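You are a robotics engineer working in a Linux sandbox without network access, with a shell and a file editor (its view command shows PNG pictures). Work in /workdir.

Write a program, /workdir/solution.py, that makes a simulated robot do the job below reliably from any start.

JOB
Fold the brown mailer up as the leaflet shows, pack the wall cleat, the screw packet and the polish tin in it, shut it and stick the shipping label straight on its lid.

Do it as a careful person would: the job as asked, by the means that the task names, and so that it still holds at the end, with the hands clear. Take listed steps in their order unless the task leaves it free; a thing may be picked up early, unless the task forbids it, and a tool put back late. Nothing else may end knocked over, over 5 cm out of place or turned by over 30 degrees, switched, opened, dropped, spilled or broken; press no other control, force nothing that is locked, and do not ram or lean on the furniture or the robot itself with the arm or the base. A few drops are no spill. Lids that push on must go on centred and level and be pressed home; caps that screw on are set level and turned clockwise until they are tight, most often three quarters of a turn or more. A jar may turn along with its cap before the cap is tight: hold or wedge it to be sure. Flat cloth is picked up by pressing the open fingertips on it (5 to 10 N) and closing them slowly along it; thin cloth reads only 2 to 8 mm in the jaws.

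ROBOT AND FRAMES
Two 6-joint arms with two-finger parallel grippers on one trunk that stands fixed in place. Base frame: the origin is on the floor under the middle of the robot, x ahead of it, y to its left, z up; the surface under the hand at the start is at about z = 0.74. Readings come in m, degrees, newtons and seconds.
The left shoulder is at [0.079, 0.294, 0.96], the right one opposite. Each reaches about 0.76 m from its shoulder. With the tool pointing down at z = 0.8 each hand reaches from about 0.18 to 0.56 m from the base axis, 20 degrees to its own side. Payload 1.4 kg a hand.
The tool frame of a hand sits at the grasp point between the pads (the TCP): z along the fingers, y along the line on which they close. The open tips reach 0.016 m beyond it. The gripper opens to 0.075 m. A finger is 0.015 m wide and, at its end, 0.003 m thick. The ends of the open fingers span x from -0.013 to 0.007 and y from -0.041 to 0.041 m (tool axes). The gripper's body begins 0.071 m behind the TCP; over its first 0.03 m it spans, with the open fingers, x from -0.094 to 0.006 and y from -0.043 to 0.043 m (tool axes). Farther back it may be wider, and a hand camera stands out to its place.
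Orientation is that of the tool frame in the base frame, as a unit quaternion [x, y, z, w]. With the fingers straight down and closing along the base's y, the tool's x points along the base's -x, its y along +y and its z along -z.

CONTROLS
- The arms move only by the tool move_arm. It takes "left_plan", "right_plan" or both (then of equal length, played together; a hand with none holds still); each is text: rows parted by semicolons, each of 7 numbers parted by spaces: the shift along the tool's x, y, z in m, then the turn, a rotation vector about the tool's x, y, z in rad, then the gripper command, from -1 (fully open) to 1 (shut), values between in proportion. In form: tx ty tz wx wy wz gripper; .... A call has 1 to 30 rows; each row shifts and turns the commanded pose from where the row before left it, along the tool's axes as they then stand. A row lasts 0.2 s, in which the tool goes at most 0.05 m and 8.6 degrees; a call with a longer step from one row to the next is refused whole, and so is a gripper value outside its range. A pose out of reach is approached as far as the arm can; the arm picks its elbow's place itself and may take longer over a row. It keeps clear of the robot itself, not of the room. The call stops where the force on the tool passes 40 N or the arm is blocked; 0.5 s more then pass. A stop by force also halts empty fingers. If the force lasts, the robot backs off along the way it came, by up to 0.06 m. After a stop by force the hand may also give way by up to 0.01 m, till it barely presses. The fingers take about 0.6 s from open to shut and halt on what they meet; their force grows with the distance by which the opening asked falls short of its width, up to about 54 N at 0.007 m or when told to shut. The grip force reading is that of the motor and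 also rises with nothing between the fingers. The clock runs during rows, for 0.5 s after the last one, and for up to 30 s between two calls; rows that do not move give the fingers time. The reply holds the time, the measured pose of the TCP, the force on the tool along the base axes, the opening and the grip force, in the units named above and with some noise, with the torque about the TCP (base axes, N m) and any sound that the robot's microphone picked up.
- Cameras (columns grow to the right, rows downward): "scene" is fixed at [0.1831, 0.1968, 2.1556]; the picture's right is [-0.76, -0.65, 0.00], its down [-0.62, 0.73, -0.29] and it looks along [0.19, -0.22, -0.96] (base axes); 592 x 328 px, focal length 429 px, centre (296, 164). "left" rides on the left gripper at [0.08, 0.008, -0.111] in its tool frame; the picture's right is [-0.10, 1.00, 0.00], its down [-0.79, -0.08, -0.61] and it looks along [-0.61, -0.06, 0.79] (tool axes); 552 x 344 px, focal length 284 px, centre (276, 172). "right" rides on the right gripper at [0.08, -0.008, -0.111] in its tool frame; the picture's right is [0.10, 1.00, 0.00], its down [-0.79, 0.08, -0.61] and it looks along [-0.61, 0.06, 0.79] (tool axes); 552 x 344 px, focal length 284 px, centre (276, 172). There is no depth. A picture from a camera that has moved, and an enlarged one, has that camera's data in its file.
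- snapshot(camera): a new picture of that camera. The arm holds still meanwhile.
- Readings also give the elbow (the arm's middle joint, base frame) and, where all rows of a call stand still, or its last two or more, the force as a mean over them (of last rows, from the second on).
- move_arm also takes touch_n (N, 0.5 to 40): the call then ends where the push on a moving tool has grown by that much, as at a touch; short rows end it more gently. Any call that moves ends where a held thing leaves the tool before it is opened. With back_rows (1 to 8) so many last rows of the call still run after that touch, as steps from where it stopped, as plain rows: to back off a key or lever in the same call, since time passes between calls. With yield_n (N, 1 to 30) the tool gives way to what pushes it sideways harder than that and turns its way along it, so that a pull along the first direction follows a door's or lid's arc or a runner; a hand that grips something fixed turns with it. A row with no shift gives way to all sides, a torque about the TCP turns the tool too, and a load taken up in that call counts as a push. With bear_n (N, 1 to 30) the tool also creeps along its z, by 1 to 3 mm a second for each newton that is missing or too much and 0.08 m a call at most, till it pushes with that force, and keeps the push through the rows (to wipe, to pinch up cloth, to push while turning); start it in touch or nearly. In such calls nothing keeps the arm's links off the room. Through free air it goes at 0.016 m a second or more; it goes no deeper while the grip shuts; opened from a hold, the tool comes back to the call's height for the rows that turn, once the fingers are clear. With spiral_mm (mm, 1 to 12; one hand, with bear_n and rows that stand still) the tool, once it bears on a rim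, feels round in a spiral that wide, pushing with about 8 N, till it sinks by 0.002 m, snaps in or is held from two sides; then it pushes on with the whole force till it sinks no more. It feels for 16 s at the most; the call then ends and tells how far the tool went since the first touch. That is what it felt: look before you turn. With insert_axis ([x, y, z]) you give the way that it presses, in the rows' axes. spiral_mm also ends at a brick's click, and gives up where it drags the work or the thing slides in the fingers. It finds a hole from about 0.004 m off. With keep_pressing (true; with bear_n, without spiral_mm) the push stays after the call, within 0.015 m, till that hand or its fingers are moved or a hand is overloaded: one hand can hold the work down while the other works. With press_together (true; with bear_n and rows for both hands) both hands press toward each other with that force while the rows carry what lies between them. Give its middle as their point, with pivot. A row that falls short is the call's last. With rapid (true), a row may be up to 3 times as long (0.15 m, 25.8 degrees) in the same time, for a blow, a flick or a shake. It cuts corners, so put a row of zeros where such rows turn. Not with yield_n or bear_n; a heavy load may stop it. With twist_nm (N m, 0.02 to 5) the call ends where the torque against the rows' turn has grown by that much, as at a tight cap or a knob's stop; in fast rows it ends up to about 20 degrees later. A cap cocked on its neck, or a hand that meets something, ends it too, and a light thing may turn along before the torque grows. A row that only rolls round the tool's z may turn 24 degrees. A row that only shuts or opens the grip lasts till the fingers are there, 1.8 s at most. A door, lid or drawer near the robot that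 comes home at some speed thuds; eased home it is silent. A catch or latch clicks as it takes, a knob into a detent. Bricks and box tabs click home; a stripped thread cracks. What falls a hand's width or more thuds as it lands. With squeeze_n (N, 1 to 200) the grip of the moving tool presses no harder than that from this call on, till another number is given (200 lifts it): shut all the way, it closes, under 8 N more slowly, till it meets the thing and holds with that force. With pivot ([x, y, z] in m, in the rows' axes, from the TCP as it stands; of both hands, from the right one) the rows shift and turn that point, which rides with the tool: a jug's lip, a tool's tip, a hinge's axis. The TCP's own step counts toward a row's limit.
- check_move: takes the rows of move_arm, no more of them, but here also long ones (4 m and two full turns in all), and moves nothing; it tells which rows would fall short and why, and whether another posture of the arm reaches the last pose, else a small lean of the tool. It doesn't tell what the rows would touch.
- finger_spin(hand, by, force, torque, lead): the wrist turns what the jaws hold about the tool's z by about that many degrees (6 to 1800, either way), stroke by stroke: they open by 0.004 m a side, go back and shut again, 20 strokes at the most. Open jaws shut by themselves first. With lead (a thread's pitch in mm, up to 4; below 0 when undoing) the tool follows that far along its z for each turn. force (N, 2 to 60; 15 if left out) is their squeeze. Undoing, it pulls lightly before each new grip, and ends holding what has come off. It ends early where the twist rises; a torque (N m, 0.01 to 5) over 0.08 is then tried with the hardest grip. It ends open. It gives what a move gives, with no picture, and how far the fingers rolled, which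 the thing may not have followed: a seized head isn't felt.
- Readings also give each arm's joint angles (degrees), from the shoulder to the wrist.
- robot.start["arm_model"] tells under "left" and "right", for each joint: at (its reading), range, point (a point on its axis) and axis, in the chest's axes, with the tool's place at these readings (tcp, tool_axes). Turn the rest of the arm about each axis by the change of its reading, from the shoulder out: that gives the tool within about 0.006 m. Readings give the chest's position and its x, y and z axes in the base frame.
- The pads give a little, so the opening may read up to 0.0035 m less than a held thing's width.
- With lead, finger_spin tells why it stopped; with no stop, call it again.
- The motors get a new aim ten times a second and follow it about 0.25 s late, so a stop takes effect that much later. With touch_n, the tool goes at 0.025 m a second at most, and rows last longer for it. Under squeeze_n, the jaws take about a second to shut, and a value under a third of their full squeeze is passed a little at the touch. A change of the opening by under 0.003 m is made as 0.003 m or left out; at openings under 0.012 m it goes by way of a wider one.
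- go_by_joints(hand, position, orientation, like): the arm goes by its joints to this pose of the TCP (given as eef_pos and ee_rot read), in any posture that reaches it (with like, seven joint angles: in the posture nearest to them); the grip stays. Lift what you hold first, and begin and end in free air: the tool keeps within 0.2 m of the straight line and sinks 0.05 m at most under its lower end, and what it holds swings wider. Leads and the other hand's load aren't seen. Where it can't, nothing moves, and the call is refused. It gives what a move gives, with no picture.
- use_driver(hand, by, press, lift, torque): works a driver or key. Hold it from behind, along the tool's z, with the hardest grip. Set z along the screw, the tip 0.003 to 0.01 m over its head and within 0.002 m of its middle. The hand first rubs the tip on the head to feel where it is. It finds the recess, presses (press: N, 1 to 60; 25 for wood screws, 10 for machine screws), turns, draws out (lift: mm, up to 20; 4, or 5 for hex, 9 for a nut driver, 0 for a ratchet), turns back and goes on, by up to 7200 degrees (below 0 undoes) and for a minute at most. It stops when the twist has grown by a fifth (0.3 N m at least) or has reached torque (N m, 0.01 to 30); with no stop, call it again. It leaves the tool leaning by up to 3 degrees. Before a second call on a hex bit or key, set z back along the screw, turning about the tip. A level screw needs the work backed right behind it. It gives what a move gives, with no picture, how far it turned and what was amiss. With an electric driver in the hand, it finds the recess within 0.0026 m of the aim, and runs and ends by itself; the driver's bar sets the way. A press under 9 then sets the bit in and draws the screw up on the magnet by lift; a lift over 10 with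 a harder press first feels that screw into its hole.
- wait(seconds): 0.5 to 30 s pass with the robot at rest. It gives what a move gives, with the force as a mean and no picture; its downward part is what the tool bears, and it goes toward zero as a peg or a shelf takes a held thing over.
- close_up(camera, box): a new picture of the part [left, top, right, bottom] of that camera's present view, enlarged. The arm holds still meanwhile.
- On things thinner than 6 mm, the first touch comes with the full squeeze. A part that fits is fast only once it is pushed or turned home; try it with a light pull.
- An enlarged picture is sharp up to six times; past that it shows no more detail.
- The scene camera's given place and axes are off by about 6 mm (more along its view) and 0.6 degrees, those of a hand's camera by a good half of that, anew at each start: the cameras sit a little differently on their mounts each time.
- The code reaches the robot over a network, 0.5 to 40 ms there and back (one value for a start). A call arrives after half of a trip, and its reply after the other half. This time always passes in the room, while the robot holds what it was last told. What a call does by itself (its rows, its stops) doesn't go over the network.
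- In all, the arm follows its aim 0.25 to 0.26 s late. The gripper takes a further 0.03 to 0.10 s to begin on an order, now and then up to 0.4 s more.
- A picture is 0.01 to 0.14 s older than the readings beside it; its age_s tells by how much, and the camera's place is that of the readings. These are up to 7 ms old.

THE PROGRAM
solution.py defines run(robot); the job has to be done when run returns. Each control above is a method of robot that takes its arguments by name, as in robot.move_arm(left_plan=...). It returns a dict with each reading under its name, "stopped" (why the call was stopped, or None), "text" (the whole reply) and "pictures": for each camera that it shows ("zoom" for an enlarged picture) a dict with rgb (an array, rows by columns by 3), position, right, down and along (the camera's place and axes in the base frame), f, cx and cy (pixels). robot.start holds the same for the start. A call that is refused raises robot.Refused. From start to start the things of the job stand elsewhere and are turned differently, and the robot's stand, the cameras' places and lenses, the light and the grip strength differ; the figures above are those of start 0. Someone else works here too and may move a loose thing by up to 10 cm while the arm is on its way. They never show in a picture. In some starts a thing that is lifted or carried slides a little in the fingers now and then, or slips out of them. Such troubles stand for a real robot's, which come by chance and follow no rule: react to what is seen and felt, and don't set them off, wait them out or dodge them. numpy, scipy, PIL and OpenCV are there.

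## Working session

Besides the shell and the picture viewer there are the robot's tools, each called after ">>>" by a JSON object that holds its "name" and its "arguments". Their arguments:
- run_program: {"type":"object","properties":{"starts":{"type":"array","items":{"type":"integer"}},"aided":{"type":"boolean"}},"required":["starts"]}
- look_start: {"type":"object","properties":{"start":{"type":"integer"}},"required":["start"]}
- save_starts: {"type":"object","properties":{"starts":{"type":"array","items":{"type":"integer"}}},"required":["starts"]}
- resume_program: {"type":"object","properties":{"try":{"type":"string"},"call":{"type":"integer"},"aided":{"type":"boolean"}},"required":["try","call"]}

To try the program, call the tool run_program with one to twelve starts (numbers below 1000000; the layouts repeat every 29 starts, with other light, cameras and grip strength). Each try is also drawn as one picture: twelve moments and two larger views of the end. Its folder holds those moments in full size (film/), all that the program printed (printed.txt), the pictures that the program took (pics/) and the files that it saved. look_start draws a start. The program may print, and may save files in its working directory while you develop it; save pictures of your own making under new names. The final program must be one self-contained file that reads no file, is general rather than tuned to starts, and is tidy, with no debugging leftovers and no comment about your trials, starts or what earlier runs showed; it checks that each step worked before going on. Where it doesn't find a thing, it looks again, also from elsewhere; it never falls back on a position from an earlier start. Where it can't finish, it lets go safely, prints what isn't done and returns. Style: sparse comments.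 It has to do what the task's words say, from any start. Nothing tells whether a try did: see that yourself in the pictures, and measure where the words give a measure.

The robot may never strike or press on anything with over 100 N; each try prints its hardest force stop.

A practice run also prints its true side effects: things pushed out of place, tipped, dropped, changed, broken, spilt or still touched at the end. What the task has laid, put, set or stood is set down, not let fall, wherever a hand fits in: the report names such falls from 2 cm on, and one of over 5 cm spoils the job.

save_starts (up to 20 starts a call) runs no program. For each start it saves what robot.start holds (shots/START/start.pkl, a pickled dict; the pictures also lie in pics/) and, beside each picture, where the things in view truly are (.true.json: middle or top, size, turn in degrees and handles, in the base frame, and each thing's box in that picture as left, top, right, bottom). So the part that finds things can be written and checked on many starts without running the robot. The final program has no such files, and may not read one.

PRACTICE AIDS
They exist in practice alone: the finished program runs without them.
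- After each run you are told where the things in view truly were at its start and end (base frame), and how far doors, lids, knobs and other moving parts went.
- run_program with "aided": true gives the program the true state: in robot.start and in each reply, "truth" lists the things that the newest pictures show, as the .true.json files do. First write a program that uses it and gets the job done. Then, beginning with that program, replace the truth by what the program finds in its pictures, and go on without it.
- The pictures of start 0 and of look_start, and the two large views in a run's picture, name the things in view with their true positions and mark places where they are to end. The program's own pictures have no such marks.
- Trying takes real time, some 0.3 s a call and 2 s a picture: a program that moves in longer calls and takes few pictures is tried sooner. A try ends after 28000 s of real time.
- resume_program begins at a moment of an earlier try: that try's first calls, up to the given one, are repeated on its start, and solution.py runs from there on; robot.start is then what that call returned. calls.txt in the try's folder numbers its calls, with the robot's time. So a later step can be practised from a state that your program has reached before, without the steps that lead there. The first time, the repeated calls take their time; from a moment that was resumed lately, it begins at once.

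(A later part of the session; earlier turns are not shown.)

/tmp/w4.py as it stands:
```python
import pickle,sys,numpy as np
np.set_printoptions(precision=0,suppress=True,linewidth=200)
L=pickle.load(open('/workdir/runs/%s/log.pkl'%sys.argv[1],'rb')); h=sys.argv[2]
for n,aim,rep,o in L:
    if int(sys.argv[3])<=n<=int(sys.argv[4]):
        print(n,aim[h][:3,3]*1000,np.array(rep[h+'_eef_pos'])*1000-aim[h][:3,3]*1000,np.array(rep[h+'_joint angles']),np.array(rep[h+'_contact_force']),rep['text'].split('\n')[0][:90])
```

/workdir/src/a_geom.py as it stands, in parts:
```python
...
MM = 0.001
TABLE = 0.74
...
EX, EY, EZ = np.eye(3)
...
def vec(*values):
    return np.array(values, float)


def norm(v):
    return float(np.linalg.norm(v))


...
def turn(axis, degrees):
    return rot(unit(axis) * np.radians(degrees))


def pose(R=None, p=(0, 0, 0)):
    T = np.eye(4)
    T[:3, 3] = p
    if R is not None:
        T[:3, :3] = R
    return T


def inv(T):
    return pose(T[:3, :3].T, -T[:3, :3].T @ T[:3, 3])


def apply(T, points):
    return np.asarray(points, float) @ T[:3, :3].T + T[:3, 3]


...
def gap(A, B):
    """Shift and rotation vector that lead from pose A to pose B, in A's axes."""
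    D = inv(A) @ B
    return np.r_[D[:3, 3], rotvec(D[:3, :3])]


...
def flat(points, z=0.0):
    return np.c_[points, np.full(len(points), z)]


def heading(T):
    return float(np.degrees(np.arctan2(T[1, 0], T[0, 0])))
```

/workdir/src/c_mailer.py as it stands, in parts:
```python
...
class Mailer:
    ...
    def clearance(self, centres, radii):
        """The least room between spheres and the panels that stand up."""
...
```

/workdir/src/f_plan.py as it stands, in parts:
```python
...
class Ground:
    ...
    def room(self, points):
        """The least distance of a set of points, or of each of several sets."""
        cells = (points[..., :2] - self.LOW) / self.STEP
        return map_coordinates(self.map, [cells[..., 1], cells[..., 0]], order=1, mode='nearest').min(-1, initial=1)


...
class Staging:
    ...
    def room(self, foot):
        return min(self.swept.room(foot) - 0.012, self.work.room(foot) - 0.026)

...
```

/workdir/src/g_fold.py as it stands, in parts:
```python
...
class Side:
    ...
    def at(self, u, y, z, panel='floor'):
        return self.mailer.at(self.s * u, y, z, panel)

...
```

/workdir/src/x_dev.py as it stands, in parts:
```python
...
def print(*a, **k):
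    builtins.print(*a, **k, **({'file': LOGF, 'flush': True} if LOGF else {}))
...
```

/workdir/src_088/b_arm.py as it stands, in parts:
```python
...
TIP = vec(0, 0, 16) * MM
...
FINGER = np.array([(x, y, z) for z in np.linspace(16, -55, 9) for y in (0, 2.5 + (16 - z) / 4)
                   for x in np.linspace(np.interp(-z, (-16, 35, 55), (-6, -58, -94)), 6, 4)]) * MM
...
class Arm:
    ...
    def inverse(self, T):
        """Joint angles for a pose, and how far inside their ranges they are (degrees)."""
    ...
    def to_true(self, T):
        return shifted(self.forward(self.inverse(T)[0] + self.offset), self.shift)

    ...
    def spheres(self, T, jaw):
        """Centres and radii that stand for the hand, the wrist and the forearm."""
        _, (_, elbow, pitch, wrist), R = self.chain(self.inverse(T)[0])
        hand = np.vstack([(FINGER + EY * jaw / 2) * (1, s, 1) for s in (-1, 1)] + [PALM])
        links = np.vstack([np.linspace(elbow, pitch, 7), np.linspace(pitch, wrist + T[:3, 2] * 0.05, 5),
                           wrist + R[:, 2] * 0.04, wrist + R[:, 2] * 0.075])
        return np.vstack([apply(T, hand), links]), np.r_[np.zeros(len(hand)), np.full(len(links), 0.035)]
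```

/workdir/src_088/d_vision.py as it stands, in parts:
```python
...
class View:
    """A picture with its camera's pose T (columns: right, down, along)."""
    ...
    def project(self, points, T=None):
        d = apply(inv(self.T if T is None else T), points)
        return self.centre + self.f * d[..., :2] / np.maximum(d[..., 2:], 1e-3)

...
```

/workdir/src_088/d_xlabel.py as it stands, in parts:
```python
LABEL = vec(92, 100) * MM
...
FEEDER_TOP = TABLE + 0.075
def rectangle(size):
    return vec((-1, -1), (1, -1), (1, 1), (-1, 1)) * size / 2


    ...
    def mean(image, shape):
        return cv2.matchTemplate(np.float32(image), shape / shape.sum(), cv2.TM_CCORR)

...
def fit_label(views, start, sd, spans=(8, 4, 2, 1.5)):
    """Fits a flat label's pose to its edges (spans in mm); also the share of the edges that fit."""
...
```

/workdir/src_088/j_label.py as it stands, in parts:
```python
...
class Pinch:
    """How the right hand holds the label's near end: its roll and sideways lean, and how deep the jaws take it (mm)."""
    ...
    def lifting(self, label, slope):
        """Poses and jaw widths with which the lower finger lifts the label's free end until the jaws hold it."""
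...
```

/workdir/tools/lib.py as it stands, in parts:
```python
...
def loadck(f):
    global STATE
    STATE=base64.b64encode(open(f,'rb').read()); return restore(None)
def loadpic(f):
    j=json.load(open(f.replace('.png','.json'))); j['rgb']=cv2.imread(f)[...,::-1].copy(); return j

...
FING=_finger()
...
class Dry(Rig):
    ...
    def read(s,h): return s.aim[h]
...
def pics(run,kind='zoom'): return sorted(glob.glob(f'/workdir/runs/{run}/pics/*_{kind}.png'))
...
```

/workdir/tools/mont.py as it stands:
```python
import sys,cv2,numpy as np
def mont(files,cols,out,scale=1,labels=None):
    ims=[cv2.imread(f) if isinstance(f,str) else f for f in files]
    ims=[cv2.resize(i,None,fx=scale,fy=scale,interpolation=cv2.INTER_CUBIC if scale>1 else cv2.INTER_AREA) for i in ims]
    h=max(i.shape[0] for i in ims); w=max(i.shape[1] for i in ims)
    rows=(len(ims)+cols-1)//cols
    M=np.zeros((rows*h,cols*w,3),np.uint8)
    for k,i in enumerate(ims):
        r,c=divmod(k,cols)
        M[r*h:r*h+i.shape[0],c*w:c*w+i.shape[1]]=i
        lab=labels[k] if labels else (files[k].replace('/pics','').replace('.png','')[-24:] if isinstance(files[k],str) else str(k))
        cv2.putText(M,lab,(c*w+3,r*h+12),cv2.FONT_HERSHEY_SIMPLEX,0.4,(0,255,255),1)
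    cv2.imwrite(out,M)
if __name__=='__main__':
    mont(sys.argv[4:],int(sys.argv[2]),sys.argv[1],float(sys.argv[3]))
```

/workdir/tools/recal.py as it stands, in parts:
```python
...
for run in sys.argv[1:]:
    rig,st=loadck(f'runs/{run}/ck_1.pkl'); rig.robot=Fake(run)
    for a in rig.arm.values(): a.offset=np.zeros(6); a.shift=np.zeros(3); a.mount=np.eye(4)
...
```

```bash
cd /workdir && python3 /tmp/w4.py 092_start14 right 538 546; python3 /tmp/w4.py 092_start14 right 562 565; python3 /tmp/w4.py 092_start14 right 625 633; cat > /tmp/w5.py <<'E'
exec(open('/workdir/tools/lib.py').read())
rig,st=loadck('/workdir/runs/092_start14/ck_8.pkl')
label=rig.bench.label; arm=rig.arm['right']
print(label[:3,3],heading(label),rig.bench.right,rig.bench.front)
def parts(T,jaw):
    c,r=arm.spheres(T,jaw); r=r-(np.linalg.norm(c-T[:3,3],axis=1)<0.025+jaw/2)*8*MM
    tr=np.maximum(c[:,0]-0.162,c[:,2]-0.862)
    q=np.degrees(arm.inverse(T)[0]); lim=np.degrees(arm.limits); d=np.r_[q-lim[:,0],lim[:,1]-q]; j=int(d.argmin())
    return [((tr-r).min()*1000,'trunk'),((c[:,2]-r-TABLE)[2*len(FINGER):].min()*1000,'table'),(rig.bench.clearance(c,r)*1000+12,'bench'),(3*arm.room(T),'-+'[j//6]+str(j%6))]
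for roll in (90,-90):
  for lean in (20,0,-20,-30,-40,-50,-60,-75,-90):
    row=[]
    for slope in (15,25,35,45,55,65,75):
        p=Pinch(roll,lean); v=min(x for T,j in p.lifting(label,slope)[::3] for x in parts(T,j)); row.append('%4.0f %-6s'%v)
    print('%3d %3d'%(roll,lean),*row)
E
python3 /tmp/w5.py
```

```text
538 [ 225. -314.  893.] [-1.  2.  1.] [ 35.   7.   0. 136.  61. 123. -21.] [-0. -1.  2.] time_s: 944.0
539 [ 226. -342.  839.] [-3.  2.  0.] [ 29.  14.   0. 145.  42. 126. -27.] [-0.  0.  3.] time_s: 945.7
540 [ 229. -344.  840.] [-3.  2. -0.] [ 28.  14.   0. 145.  41. 126. -28.] [-2. -0.  1.] time_s: 946.7
541 [ 229. -344.  824.] [-2.  2. -0.] [ 28.  17.   0. 145.  37. 126. -28.] [-0.  0.  2.] time_s: 947.6
542 [ 242. -348.  843.] [-1.  2. -2.] [ 25.  15.   0. 142.  40. 127. -31.] [ 1.  2. -2.] time_s: 950.8
543 [ 236. -346.  844.] [ 2.  2. -0.] [ 26.  14.   0. 143.  41. 127. -31.] [-1. -0. -1.] time_s: 952.5
544 [ 230. -344.  842.] [2. 2. 1.] [ 28.  14.   0. 144.  42. 127. -29.] [1. 0. 0.] time_s: 954.1
545 [ 280. -362.  909.] [-0.  3. -1.] [ 19.   7.   0. 131.  55. 129. -38.] [-2. -0.  0.] time_s: 959.6
546 [ 279. -362.  959.] [ 0.  3. -4.] [ 19.   1.   0. 124.  66. 129. -39.] [ 0.  1. -2.] time_s: 961.0
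562 [ 220. -310.  889.] [-3.  2.  1.] [ 39.   6.   0. 138.  60. 125. -15.] [-0. -1.  2.] time_s: 980.5
564 [ 219. -332.  846.] [0. 0. 0.] [ 33.  12.   0. 146.  43. 128. -20.] [-0.  2.  2.] time_s: 982.8
565 [ 219. -331.  846.] [ 0.  0. -0.] [ 33.  12.   0. 146.  43. 128. -20.] [-0.  0.  2.] time_s: 983.9
625 [ 226. -313.  893.] [-2.  0. -0.] [ 35.   7.   0. 136.  61. 123. -21.] [2. 1. 1.] time_s: 1074.6
626 [ 226. -340.  839.] [-4.  1.  1.] [ 29.  14.   0. 145.  42. 126. -27.] [0. 0. 2.] time_s: 1076.3
627 [ 229. -342.  839.] [-4.  1.  0.] [ 28.  14.   0. 145.  41. 126. -28.] [-2.  0.  2.] time_s: 1077.3
628 [ 230. -342.  824.] [-4.  1.  0.] [ 28.  17.   0. 145.  37. 126. -28.] [1. 1. 1.] time_s: 1078.2
629 [ 243. -346.  842.] [-0.  1. -2.] [ 26.  15.   0. 142.  40. 127. -31.] [ 2.  2. -3.] time_s: 1081.4
630 [ 237. -344.  843.] [ 3. -1.  1.] [ 27.  14.   0. 143.  41. 128. -30.] [ 2.  0. -3.] time_s: 1083.1
631 [ 231. -342.  841.] [ 4. -1.  3.] [ 28.  14.   0. 144.  41. 128. -29.] [ 2. -0.  1.] time_s: 1084.7
632 [ 281. -360.  909.] [-2.  2. -1.] [ 19.   7.   0. 131.  55. 130. -38.] [-3. -2. -0.] time_s: 1090.3
633 [ 280. -360.  959.] [-1.  3. -4.] [ 20.   2.   0. 124.  66. 130. -38.] [ 1.  0. -3.] time_s: 1091.6
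[ 0.2 -0.4  0.8] -107.8027099119016 -0.47999999999999954 0.16500000000000006
 90  20 -101 trunk  -108 +5     -174 -5     -151 -5      -71 -5      -21 -5      -16 bench 
 90   0 -103 trunk  -247 -1     -171 -1      -83 -1      -19 trunk   -12 trunk    -2 trunk 
 90 -20 -100 trunk   -54 trunk   -38 trunk   -24 trunk   -15 trunk    -7 trunk     5 trunk 
 90 -30  -75 trunk   -48 trunk   -28 trunk   -23 trunk   -13 trunk     1 trunk    10 trunk 
 90 -40  -44 trunk   -34 trunk   -30 trunk   -16 trunk    -4 trunk     8 trunk    16 trunk 
 90 -50  -38 trunk   -22 trunk   -16 trunk   -10 trunk     0 trunk    14 trunk    21 trunk 
 90 -60  -34 trunk   -20 trunk   -11 trunk    -0 trunk    12 trunk    15 bench    16 bench 
 90 -75  -32 trunk   -29 table   -29 table   -28 table   -28 table   -28 table   -25 table 
 90 -90  -42 table   -51 table   -59 table   -66 table   -72 table   -76 table   -77 table 
-90  20 -100 trunk   -64 trunk   -58 trunk   -56 bench   -62 bench   -68 bench   -74 bench 
-90   0  -91 trunk   -51 trunk   -38 trunk   -31 trunk   -25 trunk   -19 trunk   -11 trunk 
-90 -20 -102 trunk  -184 -1     -164 -1      -81 -1      -19 trunk   -13 trunk    -2 trunk 
-90 -30 -104 trunk   -88 -5     -173 +5     -148 +5      -60 +5      -15 +5        2 trunk 
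-90 -40 -107 trunk   -76 trunk  -133 -5     -175 +5     -142 +5      -83 +5      -45 +5    
-90 -50  -96 trunk   -79 trunk   -92 -5     -151 -5     -192 +5     -137 +5      -93 +5    
-90 -60  -71 trunk   -59 trunk   -65 -5     -113 -5     -159 -5     -180 +5     -138 +5    
-90 -75  -58 trunk   -38 trunk   -35 -5      -72 -5     -109 -5     -146 -5     -194 +5    
-90 -90  -35 trunk   -34 trunk   -28 trunk   -43 -5      -73 -5     -103 -5     -133 -5    
```

```bash
cd /workdir && cat > /tmp/w6.py <<'E'
exec(open('/workdir/tools/lib.py').read())
label=np.eye(4)
for roll,lean,slope in ((90,0,75),(90,-20,70),(-90,-20,75),(90,-40,45),(-90,-40,45),(90,-40,75),(90,-50,65),(90,-60,55),(90,-60,65)):
    p=Pinch(roll,lean); print(roll,lean,slope,'tool x in label',p.at(label,slope,0,0)[:3,0].round(2).tolist())
    for k,(T,j) in enumerate(p.lifting(label,slope)):
        if k not in(1,3,5,7,9,12): continue
        F=[apply(T,(FING*(1,s,1)+(0,s*j*500,0))*MM)*1000 for s in(-1,1)]
        F.sort(key=lambda f:f[:,1].mean()*np.sin(np.radians(slope))+f[:,2].mean()*np.cos(np.radians(slope)))
        print('    ',k,'jaw %.0f'%(j*1000),'lower',F[0][F[0][:,2].argmin()],'upper',F[1][F[1][:,2].argmin()])
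    if slope==45 and roll==-90: pass
E
python3 /tmp/w6.py | awk 'NR<=7 || NR>=36'
```

```text
90 0 75 tool x in label [1.0, -0.0, -0.0]
     1 jaw 74 lower [ -6.  -50.   -9.8] upper [-6.  23.9 10. ]
     3 jaw 74 lower [ -6.  -47.4   1.1] upper [-6.  26.4 20.9]
     5 jaw 64 lower [ -6.  -41.9   8.9] upper [-6.  22.1 26. ]
     7 jaw 38 lower [  6.  -33.1  13.3] upper [-6.   5.8 23.8]
     9 jaw 12 lower [ -6.  -23.1  17.2] upper [-6.  -9.1 21. ]
     12 jaw 0 lower [ -6.  -23.3  17.2] upper [ -6.  -20.8  17.8]
90 -40 75 tool x in label [0.77, -0.17, 0.62]
     1 jaw 74 lower [-145.6  -65.3  -20.2] upper [-145.6   25.5    4.2]
     3 jaw 74 lower [-145.6  -62.8   -9.3] upper [-145.6   28.    15.1]
     5 jaw 64 lower [-145.6  -57.2   -1.5] upper [-145.6   23.6   20.2]
     7 jaw 38 lower [-145.6  -48.5    3. ] upper [-145.6    7.4   18. ]
     9 jaw 12 lower [-145.6  -38.4    6.9] upper [-145.6   -7.5   15.2]
     12 jaw 0 lower [-145.6  -38.6    6.8] upper [-145.6  -19.3   12. ]
90 -50 65 tool x in label [0.64, -0.32, 0.69]
     1 jaw 58 lower [-142.8  -50.6  -45.9] upper [-142.8   19.9  -13.1]
     3 jaw 58 lower [-142.8  -48.2  -36.1] upper [-142.8   22.4   -3.2]
     5 jaw 50 lower [-142.8  -44.3  -27.5] upper [-142.8   19.3    2.1]
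     7 jaw 31 lower [-142.8  -38.1  -20.4] upper [-142.8    8.2    1.2]
     9 jaw 12 lower [-142.8  -30.3  -15.2] upper [-142.8   -1.3   -1.7]
     12 jaw 0 lower [-142.8  -30.5  -15.3] upper [-142.8  -12.4   -6.9]
90 -60 55 tool x in label [0.5, -0.5, 0.71]
     1 jaw 41 lower [-136.5  -31.4  -61.4] upper [-136.5   18.4  -26.5]
     3 jaw 41 lower [-136.5  -29.1  -52.5] upper [-136.5   20.8  -17.6]
     5 jaw 36 lower [-136.5  -26.3  -45. ] upper [-136.5   19.6  -12.9]
     7 jaw 24 lower [-136.5  -21.8  -38.4] upper [-136.5   14.3  -13.2]
     9 jaw 12 lower [-136.5  -15.8  -33.1] upper [-136.5   10.4  -14.7]
     12 jaw 0 lower [-136.5  -16.1  -33.3] upper [-136.5    0.3  -21.8]
90 -60 65 tool x in label [0.5, -0.37, 0.78]
     1 jaw 58 lower [-136.5  -42.4  -63.7] upper [-136.5   28.2  -30.8]
     3 jaw 58 lower [-136.5  -39.9  -53.8] upper [-136.5   30.6  -20.9]
     5 jaw 50 lower [-136.5  -36.   -45.2] upper [-136.5   27.6  -15.6]
     7 jaw 31 lower [-136.5  -29.9  -38.1] upper [-136.5   16.4  -16.5]
     9 jaw 12 lower [-136.5  -22.   -32.9] upper [-136.5    7.   -19.4]
     12 jaw 0 lower [-136.5  -22.2  -33. ] upper [-136.5   -4.1  -24.6]
```

```bash
cd /workdir && cat src/x3.py; grep -l -E '\] ready .*\] -?[0-9.]+ ' runs/*/log.txt | head -0; grep -H -E '\] ready' runs/*/log.txt | grep -v None | cut -c1-150 | tail -12; sed -n '/^def calibrate/,$p' src/f_calib.py | head -90
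```

```text
def run(robot):
    global CAMS
    job = Job(Counter(robot)); rig = job.rig
    try:
        job.look_round()
        save('1', rig, k=1, **{n: v for n, v in vars(job).items() if n != 'rig'})
        label = locate_label(rig, job.mailer)
        pinch, take, lay, spot, place = plan_label(rig, label, job.stations.shutting, [])
        dbg_note('plan', pinch.roll, pinch.lean, take, lay, heading(spot), place[:2, 3] * 1000, heading(place))
        CAMS = ('right',)
        take_label(rig, label, pinch, take)
        dbg_label(rig, 'taken', label)
        aim = aim_label(rig, pinch, lay, place @ spot)
        builtins.print('RESULT', take, aim is not None, pinch.depth)
    except Exception as e:
        print(traceback.format_exc()[-900:])
        builtins.print('FAILED', ROBOT.n, repr(e)[:200])
runs/084_start12/log.txt:[55] ready [-15.9 -31.1  -1.1] [ 3.5  1.2 -1.3] 58.0 [ 352. -382.  815.] -80.0 0
runs/084_start18/log.txt:[53] ready [-16.5 -42.5  -1. ] [0.4 1.1 2.3] 41.0 [ 400. -392.  815.] -70.0 0
runs/084_start19/log.txt:[54] ready [-16.3 -41.3  -0.8] [-3.5 -0.2  1. ] 41.0 [ 394. -358.  815.] -76.0 0
runs/084_start20/log.txt:[59] ready [-15.5 -24.7  -2.6] [ 1.4 -1.6  0.2] 75.0 [ 310. -445.  815.] -61.0 0
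runs/084_start22/log.txt:[52] ready [-16.3 -31.2  -1.4] [-0.8 -0.4  3. ] 58.1 [ 340. -440.  815.] -67.0 0
runs/084_start23/log.txt:[53] ready [-16.  -32.7  -1.6] [0.  0.1 1.2] 57.9 [ 263. -363.  815.] -118.0 0
runs/084_start25/log.txt:[54] ready [ -0.1 -24.9  -2.5] [-2.6  0.7 -0.3] 75.0 [ 281. -387.  815.] -102.0 0
runs/084_start28/log.txt:[56] ready [-16.  -46.7  -0.2] [ 0.3 -0.7  2.4] 31.0 [ 484. -352.  815.] -58.0 0
runs/084_start9/log.txt:[54] ready [-15.5 -24.5  -1.7] [-1.   0.6 -0.8] 75.1 [ 331. -395.  815.] -73.0 0
def calibrate(rig):
    """Fits joint offsets and camera mounts to pictures of the flat blank; returns it and whether all agrees."""
    mailer, scene, scene_info = survey(rig)
    shots, tips = zip(*[sightings(rig, hand, mailer) for hand in HANDS])
    scene_weight = weigh(scene_info, [0.2 * MM] * 3 + [0.0002] * 3)
    each_arm = [0.006] * 3 + [0.04] * 3 + [0.002, 0.003, 0.0015] + [0.0035, 0.0035, 0.006] + [0.005] * 3
    spread = np.r_[each_arm, each_arm, [0.006, 0.006, 0.01] + [0.007] * 3, [0.05] * 3]

    def take(x):
        for arm, part in zip(rig.arm.values(), (x[:15], x[15:30])):
            arm.adjust(part[:6], part[6:9], part[9:])
        rig.scene.T = rig.scene.given @ nudge(x[30:36])
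        return mailer.place @ nudge(vec(x[36], x[37], 0, 0, 0, x[38]))

    def misfit(x):
        place = take(x)
        r = [x / spread, scene_weight @ gap(place @ scene, rig.scene.T)]
        for arm, taken, spots in zip(rig.arm.values(), shots, tips):
            for q, seen, weight in taken:
                camera = shifted(arm.forward(q + arm.offset), arm.shift) @ arm.camera @ arm.mount
                r.append(weight @ gap(place @ seen, camera))
            d = apply(inv(arm.camera @ arm.mount), vec((5.5, -38.3, 15.5), (5.5, 38.3, 15.5)) * MM)
            r.append(((d[:, :2] / d[:, 2:] - spots) / 0.001).ravel())
        return np.concatenate(r)

    fit = least_squares(misfit, np.zeros(len(spread)), x_scale=spread, loss='soft_l1', f_scale=2)
    place = take(fit.x)
    mailer = observe(rig, Mailer(place))
    dbg_note('calib', [len(s) for s in shots], np.sqrt(np.mean(fit.fun ** 2)).round(2), np.degrees(fit.x[:6]), np.degrees(fit.x[15:21]), fit.x[6:9] * 1000, fit.x[21:24] * 1000, fit.x[30:36] * 1000)
    return mailer, min(map(len, shots)) >= 4 and np.mean(fit.fun ** 2) < 2 and norm(gap(place, mailer.place)[:3]) < 4 * MM
```

```bash
cd /workdir && cat > /tmp/w7.py <<'E'
exec(open('/workdir/tools/lib.py').read())
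import re
ims=[];labs=[]
for s in (12,18,19,20,22,23,25,28,9):
    run=f'/workdir/runs/084_start{s}'
    try: rig,st=loadck(run+'/ck_1.pkl')
    except Exception as e: print(s,e); continue
    log=open(run+'/log.txt').read()
    n=int(re.search(r'\[(\d+)\] ready',log)[1]); plan=re.search(r'plan (\S+ \S+ \S+)',log)[1]
    lab=re.findall(r'\] label \S+ \[.*?\] \[(.*?)\] (\S+)',log[:log.index('ready')])[-1]
    label=pose(turn(EZ,float(lab[1])),vec(*map(float,lab[0].split()))*MM); label[2,3]=FEEDER_TOP
    f=pics(f'084_start{s}','right')[-3]
    v=View(loadpic(f),rig.gain['right']); arm=rig.arm['right']
    v.T=arm.to_true(v.given@inv(arm.camera))@arm.camera@arm.mount
    hand=arm.to_true(v.given@inv(arm.camera))
    seen,share=fit_label([v],label,vec(0.004,0.004,0.002,0.005,0.005,0.02),(6,4,2,1.5))
    print(s,plan,apply(inv(label),apply(hand,TIP))*1000,'%.2f'%share,gap(label,seen)[:3]*1000,np.degrees(gap(label,seen)[3:]),re.findall(r'in hand.*',log)[:1])
    im=np.ascontiguousarray(v.rgb.clip(0,255).astype(np.uint8)[...,::-1])
    for T,c in((label,(0,0,255)),(seen,(0,255,0))): cv2.polylines(im,[np.round(v.project(apply(T,flat(rectangle(LABEL))))*16).astype(np.int32)],True,c,1,cv2.LINE_AA,4)
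    ims.append(im);labs.append(f'{s} {plan}')
mont(ims,3,'/tmp/m.png',0.9,labs)
E
python3 /tmp/w7.py
```

```text
12 90 -20 65 [-16.3 -28.9  -0.5] 0.54 [-1.8  3.1  3.4] [-0.  -0.5  0.1] ['in hand 0.04 [-0.1 16.5  0.1] [-0.1 -0.3  1.8]']
18 90 -20 55 [-16.6 -40.1  -0. ] 0.90 [0.9 3.7 1.3] [ 0.8 -0.2 -0.1] ['in hand 0.90 [ 1.3  0.1 -4.2] [-0.8 -0.2 -0.4]']
19 90 -20 55 [-18.  -41.2  -0.3] 0.88 [-2.   1.8  0.7] [ 0.7 -0.3 -0.2] ['in hand 0.89 [-1.7 -2.7 -2.5] [-1.1  0.3  0.1]']
20 -90 -20 70 [-15.3 -23.   -2.8] 0.81 [0.3 1.2 0. ] [-0.1 -0.1  0.2] ['in hand 0.90 [-5.3 -1.9 -3.1] [-1.3 -0.1  0.5]']
22 -90 -20 65 [-15.8 -33.3  -1.5] 0.71 [-0.6 -0.4 -0.7] [-0.3 -0.4  0.2] ['in hand 0.81 [-2.7  0.2 -3.7] [-1.4 -0.2 -0.3]']
23 90 -20 65 [-15.5 -31.7  -1.1] 0.89 [-0.9  2.7  1.2] [ 0.9 -0.6  0. ] ['in hand 0.81 [-0.6 -2.6 -4.6] [-0.9  0.6 -2.2]']
25 90 0 70 [ -2.  -25.3  -2.6] 0.90 [-3.6  2.  -0.1] [ 0.3 -0.5 -0. ] ['in hand 0.42 [-3.   3.5 -0.7] [-3.  -3.  -0.4]']
28 -90 -20 45 [-16.1 -45.2  -0.7] 0.89 [-2.6  2.1 -0.5] [-0.1 -0.   0.9] ['in hand 0.91 [-5.4 -1.4 -2.9] [-1.3 -0.1  0.4]']
9 90 -20 70 [-12.6 -23.2  -1.7] 0.88 [3.8 2.  1.2] [ 0.3 -0.5 -0.3] ['in hand 0.80 [ -8.7 -17.1   5.4] [-1.5  0.6  1. ]']
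```

View /tmp/m.png

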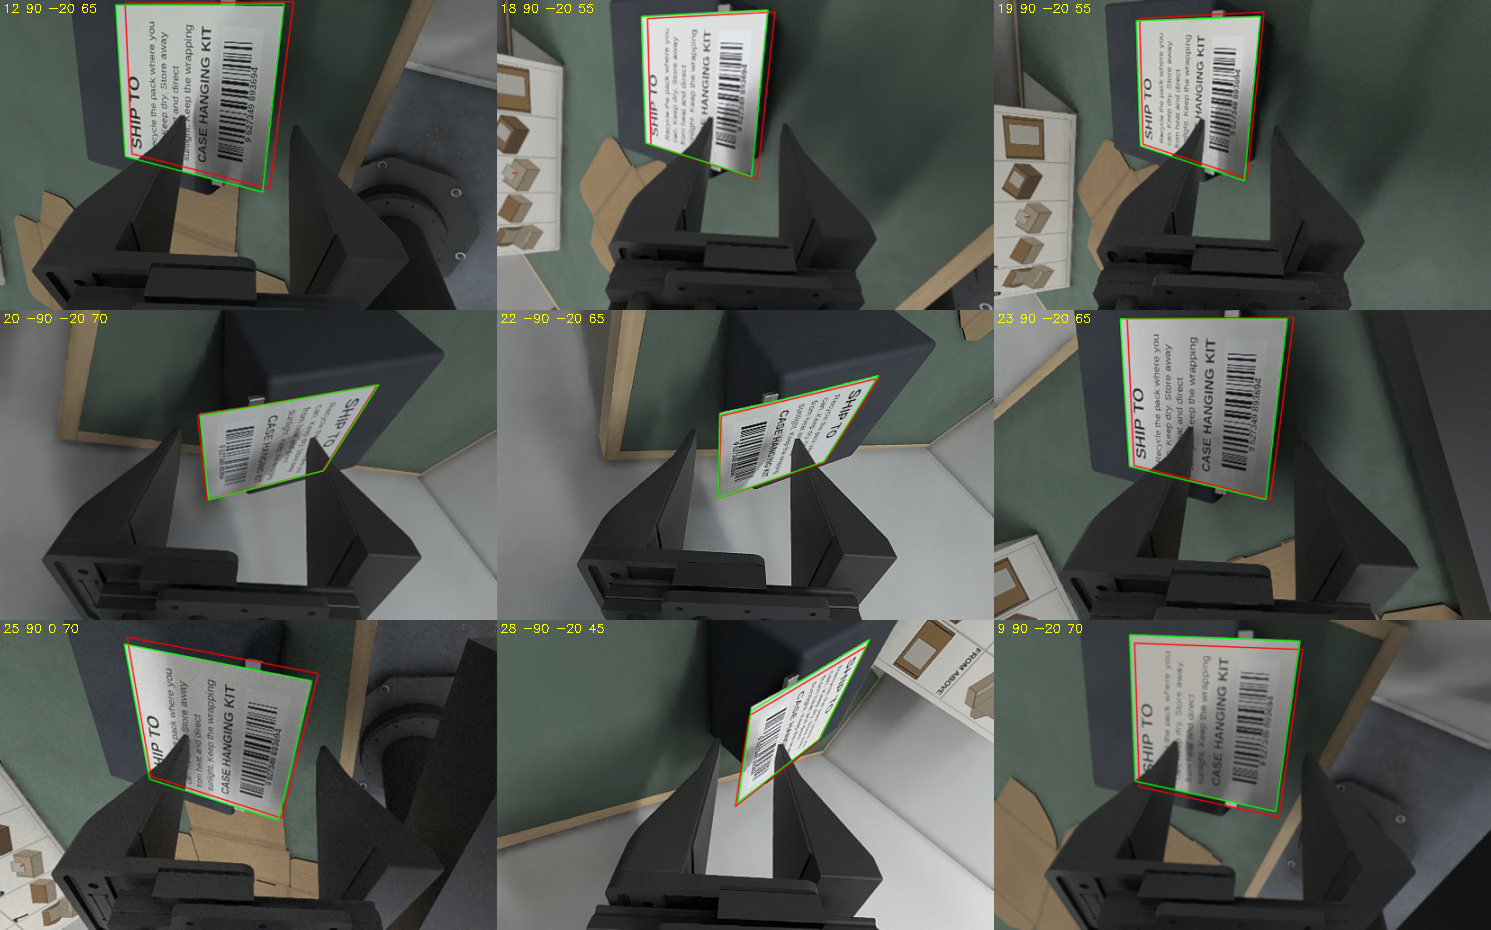

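```bash
cd /workdir && for r in runs/08[78]_start* runs/09[02]_start*; do a=$(sed -n '/CK 4/,/tilted/p' $r/log.txt | grep seen | sed 's/.*seen \[\(.*\)\] \(-[0-9.]*\) .* back=\([0-9]*\) |.*/\3/' | tr '\n' ' ' | cut -c1-20); b=$(sed -n '1,/CK 4/p' $r/log.txt | grep seen | tail -1 | sed 's/.*seen \[\(.*\)\] \(-[0-9.]*\) .*/\1 \2/'); c=$(sed -n '1,/CK 3/p' $r/log.txt | grep seen | tail -1 | sed 's/.*seen \[\(.*\)\] \(-[0-9.]*\) .*/\1 \2/'); n=$(sed -n '/CK 4/,/CK 5/p' $r/log.txt | grep -c 'shut l'); m=$(sed -n '/CK 4/,/CK 5/p' $r/log.txt | grep -c 'shut r'); grep -q 'CK 4' $r/log.txt && echo "${r#runs/} | $c | $b | $a | $n $m $(grep -c 'CK 5' $r/log.txt)"; done; sed -n 40,75p src/f_plan.py
```

```text
087_start0 | 373.5   0.4 -89.1 | 384.7  -2.9 -86.4 | 85  | 1 1 1
087_start1 | 374.3  -0.1 -89.0 | 386.5  -5.  -86.5 | 85  | 2 1 1
087_start12 | 379.1  -0.1 -88.5 | 391.   -1.5 -84.3 | 86  | 1 1 1
087_start14 | 372.   -1.4 -88.4 | 384.9  -4.  -88.5 | 86  | 2 2 1
087_start17 |  379.8 -121.4 -86.9 |  387.6 -101.5 -84.5 | 85  | 6 0 0
087_start20 | 366.2   0.3 -89.2 | 381.4  -5.6 -87.8 | 86  | 2 2 1
087_start23 | 373.2   3.8 -89.1 | 387.    1.8 -88.5 | 84  | 3 0 0
087_start25 | 366.5   0.6 -89.0 | 377.7  -6.  -89.6 | 85  | 1 2 1
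087_start28 | 379.7  21.1 -89.4 | 390.6  17.3 -86.7 | 85  | 2 7 1
087_start6 | 370.1 -17.5 -89.8 | 381.3 -19.1 -87.3 | 86  | 2 2 1
087_start9 | 371.2   1.6 -88.7 | 382.6  -0.3 -85.5 | 87  | 2 2 1
088_start10 | 360.9   4.  -89.2 | 383.3  -1.  -86.5 | 88  | 1 1 1
088_start11 | 372.1  -1.5 -88.6 | 383.2  -4.1 -84.7 | 88  | 29 0 0
088_start17 |  366.5 -120.4 -88.3 |  375.7 -122.  -86.0 | 88  | 1 1 1
088_start2 | 374.5  -0.8 -88.0 | 383.8  -4.3 -86.2 | 88  | 2 2 1
088_start20 | 375.7  -1.3 -87.9 | 388.3  -6.5 -86.3 | 87  | 2 2 1
088_start23 | 358.9   2.3 -88.5 | 379.2  -1.3 -86.9 | 86 88  | 2 2 1
088_start3 | 368.4 -17.5 -88.5 | 380.2 -21.3 -86.8 | 88  | 2 2 1
088_start7 | 376.5  -1.6 -87.9 | 388.  -5. -84.2 | 88  | 11 0 0
088_start8 | 370.8  -0.9 -88.3 | 383.6  -3.8 -84.0 | 88  | 2 1 1
090_start13 | 364.6 -20.6 -88.4 | 378.5 -27.1 -87.7 | 88  | 1 1 1
090_start16 | 377.4  19.6 -88.3 | 387.4  17.3 -84.7 | 87 89  | 1 1 1
092_start14 | 355.1   2.3 -88.7 | 383.5  -2.4 -88.3 | 88  | 2 2 1
092_start15 | 364.5 -12.9 -88.0 | 372.3 -16.3 -86.4 | 88  | 1 1 1
092_start17 |  366.1 -119.  -88.4 |  375.1 -122.3 -87.1 | 88  | 1 2 1
092_start18 | 362.7   3.4 -88.5 | 395.6  -7.2 -89.6 | 88  | 2 2 1
092_start19 | 355.    1.7 -89.1 | 378.5  -3.3 -88.4 | 88  | 2 2 1
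092_start21 | 384.3 -17.3 -87.9 | 399.2 -22.2 -86.3 | 87  | 1 1 1
092_start22 | 367.6  -0.6 -89.1 | 384.9 -10.6 -88.3 | 88  | 1 2 1
092_start24 | 393.1   0.5 -88.4 | 402.3   0.  -86.8 | 39 39 39 39 39 39 39 | 0 0 0
092_start4 | 359.7  11.  -88.3 | 398.7   2.6 -87.3 | 83 80 79  | 12 0 0
092_start7 | 369.3   1.2 -88.2 | 381.6  -4.4 -85.7 | 85 89  | 2 1 1

class Stations:
    """Where the mailer lies for each stage of the job."""

    def __init__(self, bench):
        feeder = apply(bench.label, flat(np.vstack([FEEDER, rectangle(LABEL)])))[:, 1].max()
        x = max(0.378, bench.front + 0.05)
        y = min(max(0, feeder + 0.275), bench.left - 0.355)
        self.flat = on_table(min(0.352, bench.back - 0.345), y, -90)
        self.folding = on_table(x, y, -90)
        self.last_wall = on_table(x, max(y + 0.06, feeder + 0.375), -90)
        self.packing = on_table(x - 0.005, max(y - 0.04, feeder + 0.2, -0.11), -70)
        self.shutting = on_table(0.378, min(max(0, feeder + 0.28), bench.left - 0.26), -90)
        self.left_wing = on_table(0.378, min(self.shutting[1, 3], bench.left - 0.32), -90)


def blank_route(bench, start, goal):
    """Places along which the flat blank gets to its goal with the most room."""
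    a, b = apply(start, PIVOT), apply(goal, PIVOT)
    shortest = wrap(heading(goal) - heading(start))
    best = (-np.inf, None)
    for angle, x, y, early in itertools.product({shortest, shortest - 360 * np.sign(shortest)}, (0, 0.03, 0.06),
                                                (0, -0.02, 0.02), (0, 0.5, 1)):
        if abs(angle) > 250:
            continue
        via = b + vec(x, y, 0)
        first = np.sign(angle) * min(abs(angle), 50) * early
        stages = [(a, 0), (via, first), (via, angle), (b, angle)]
        route = [start]
        for (p, u), (q, v) in zip(stages, stages[1:]):
            count = int(np.ceil(max(norm(q - p) / 0.02, abs(v - u) / 6)))
            route += [tool(turn(EZ, u + t * (v - u)) @ start[:3, :3], p + t * (q - p), PIVOT)
                      for t in np.linspace(0, 1, count + 1)[1:]]
        rims = [apply(place, RIM[::3]) for place in route[1:] or route]
        room = min(min(bench.clearance(rim, 0), rim[:, 0].min() - 0.11, bench.left + 0.01 - rim[:, 1].max()) for rim in rims)
        score = 10 * min(room, 0.02) - 0.5 * np.vstack(rims)[:, 1].max() - 0.001 * len(route)
```

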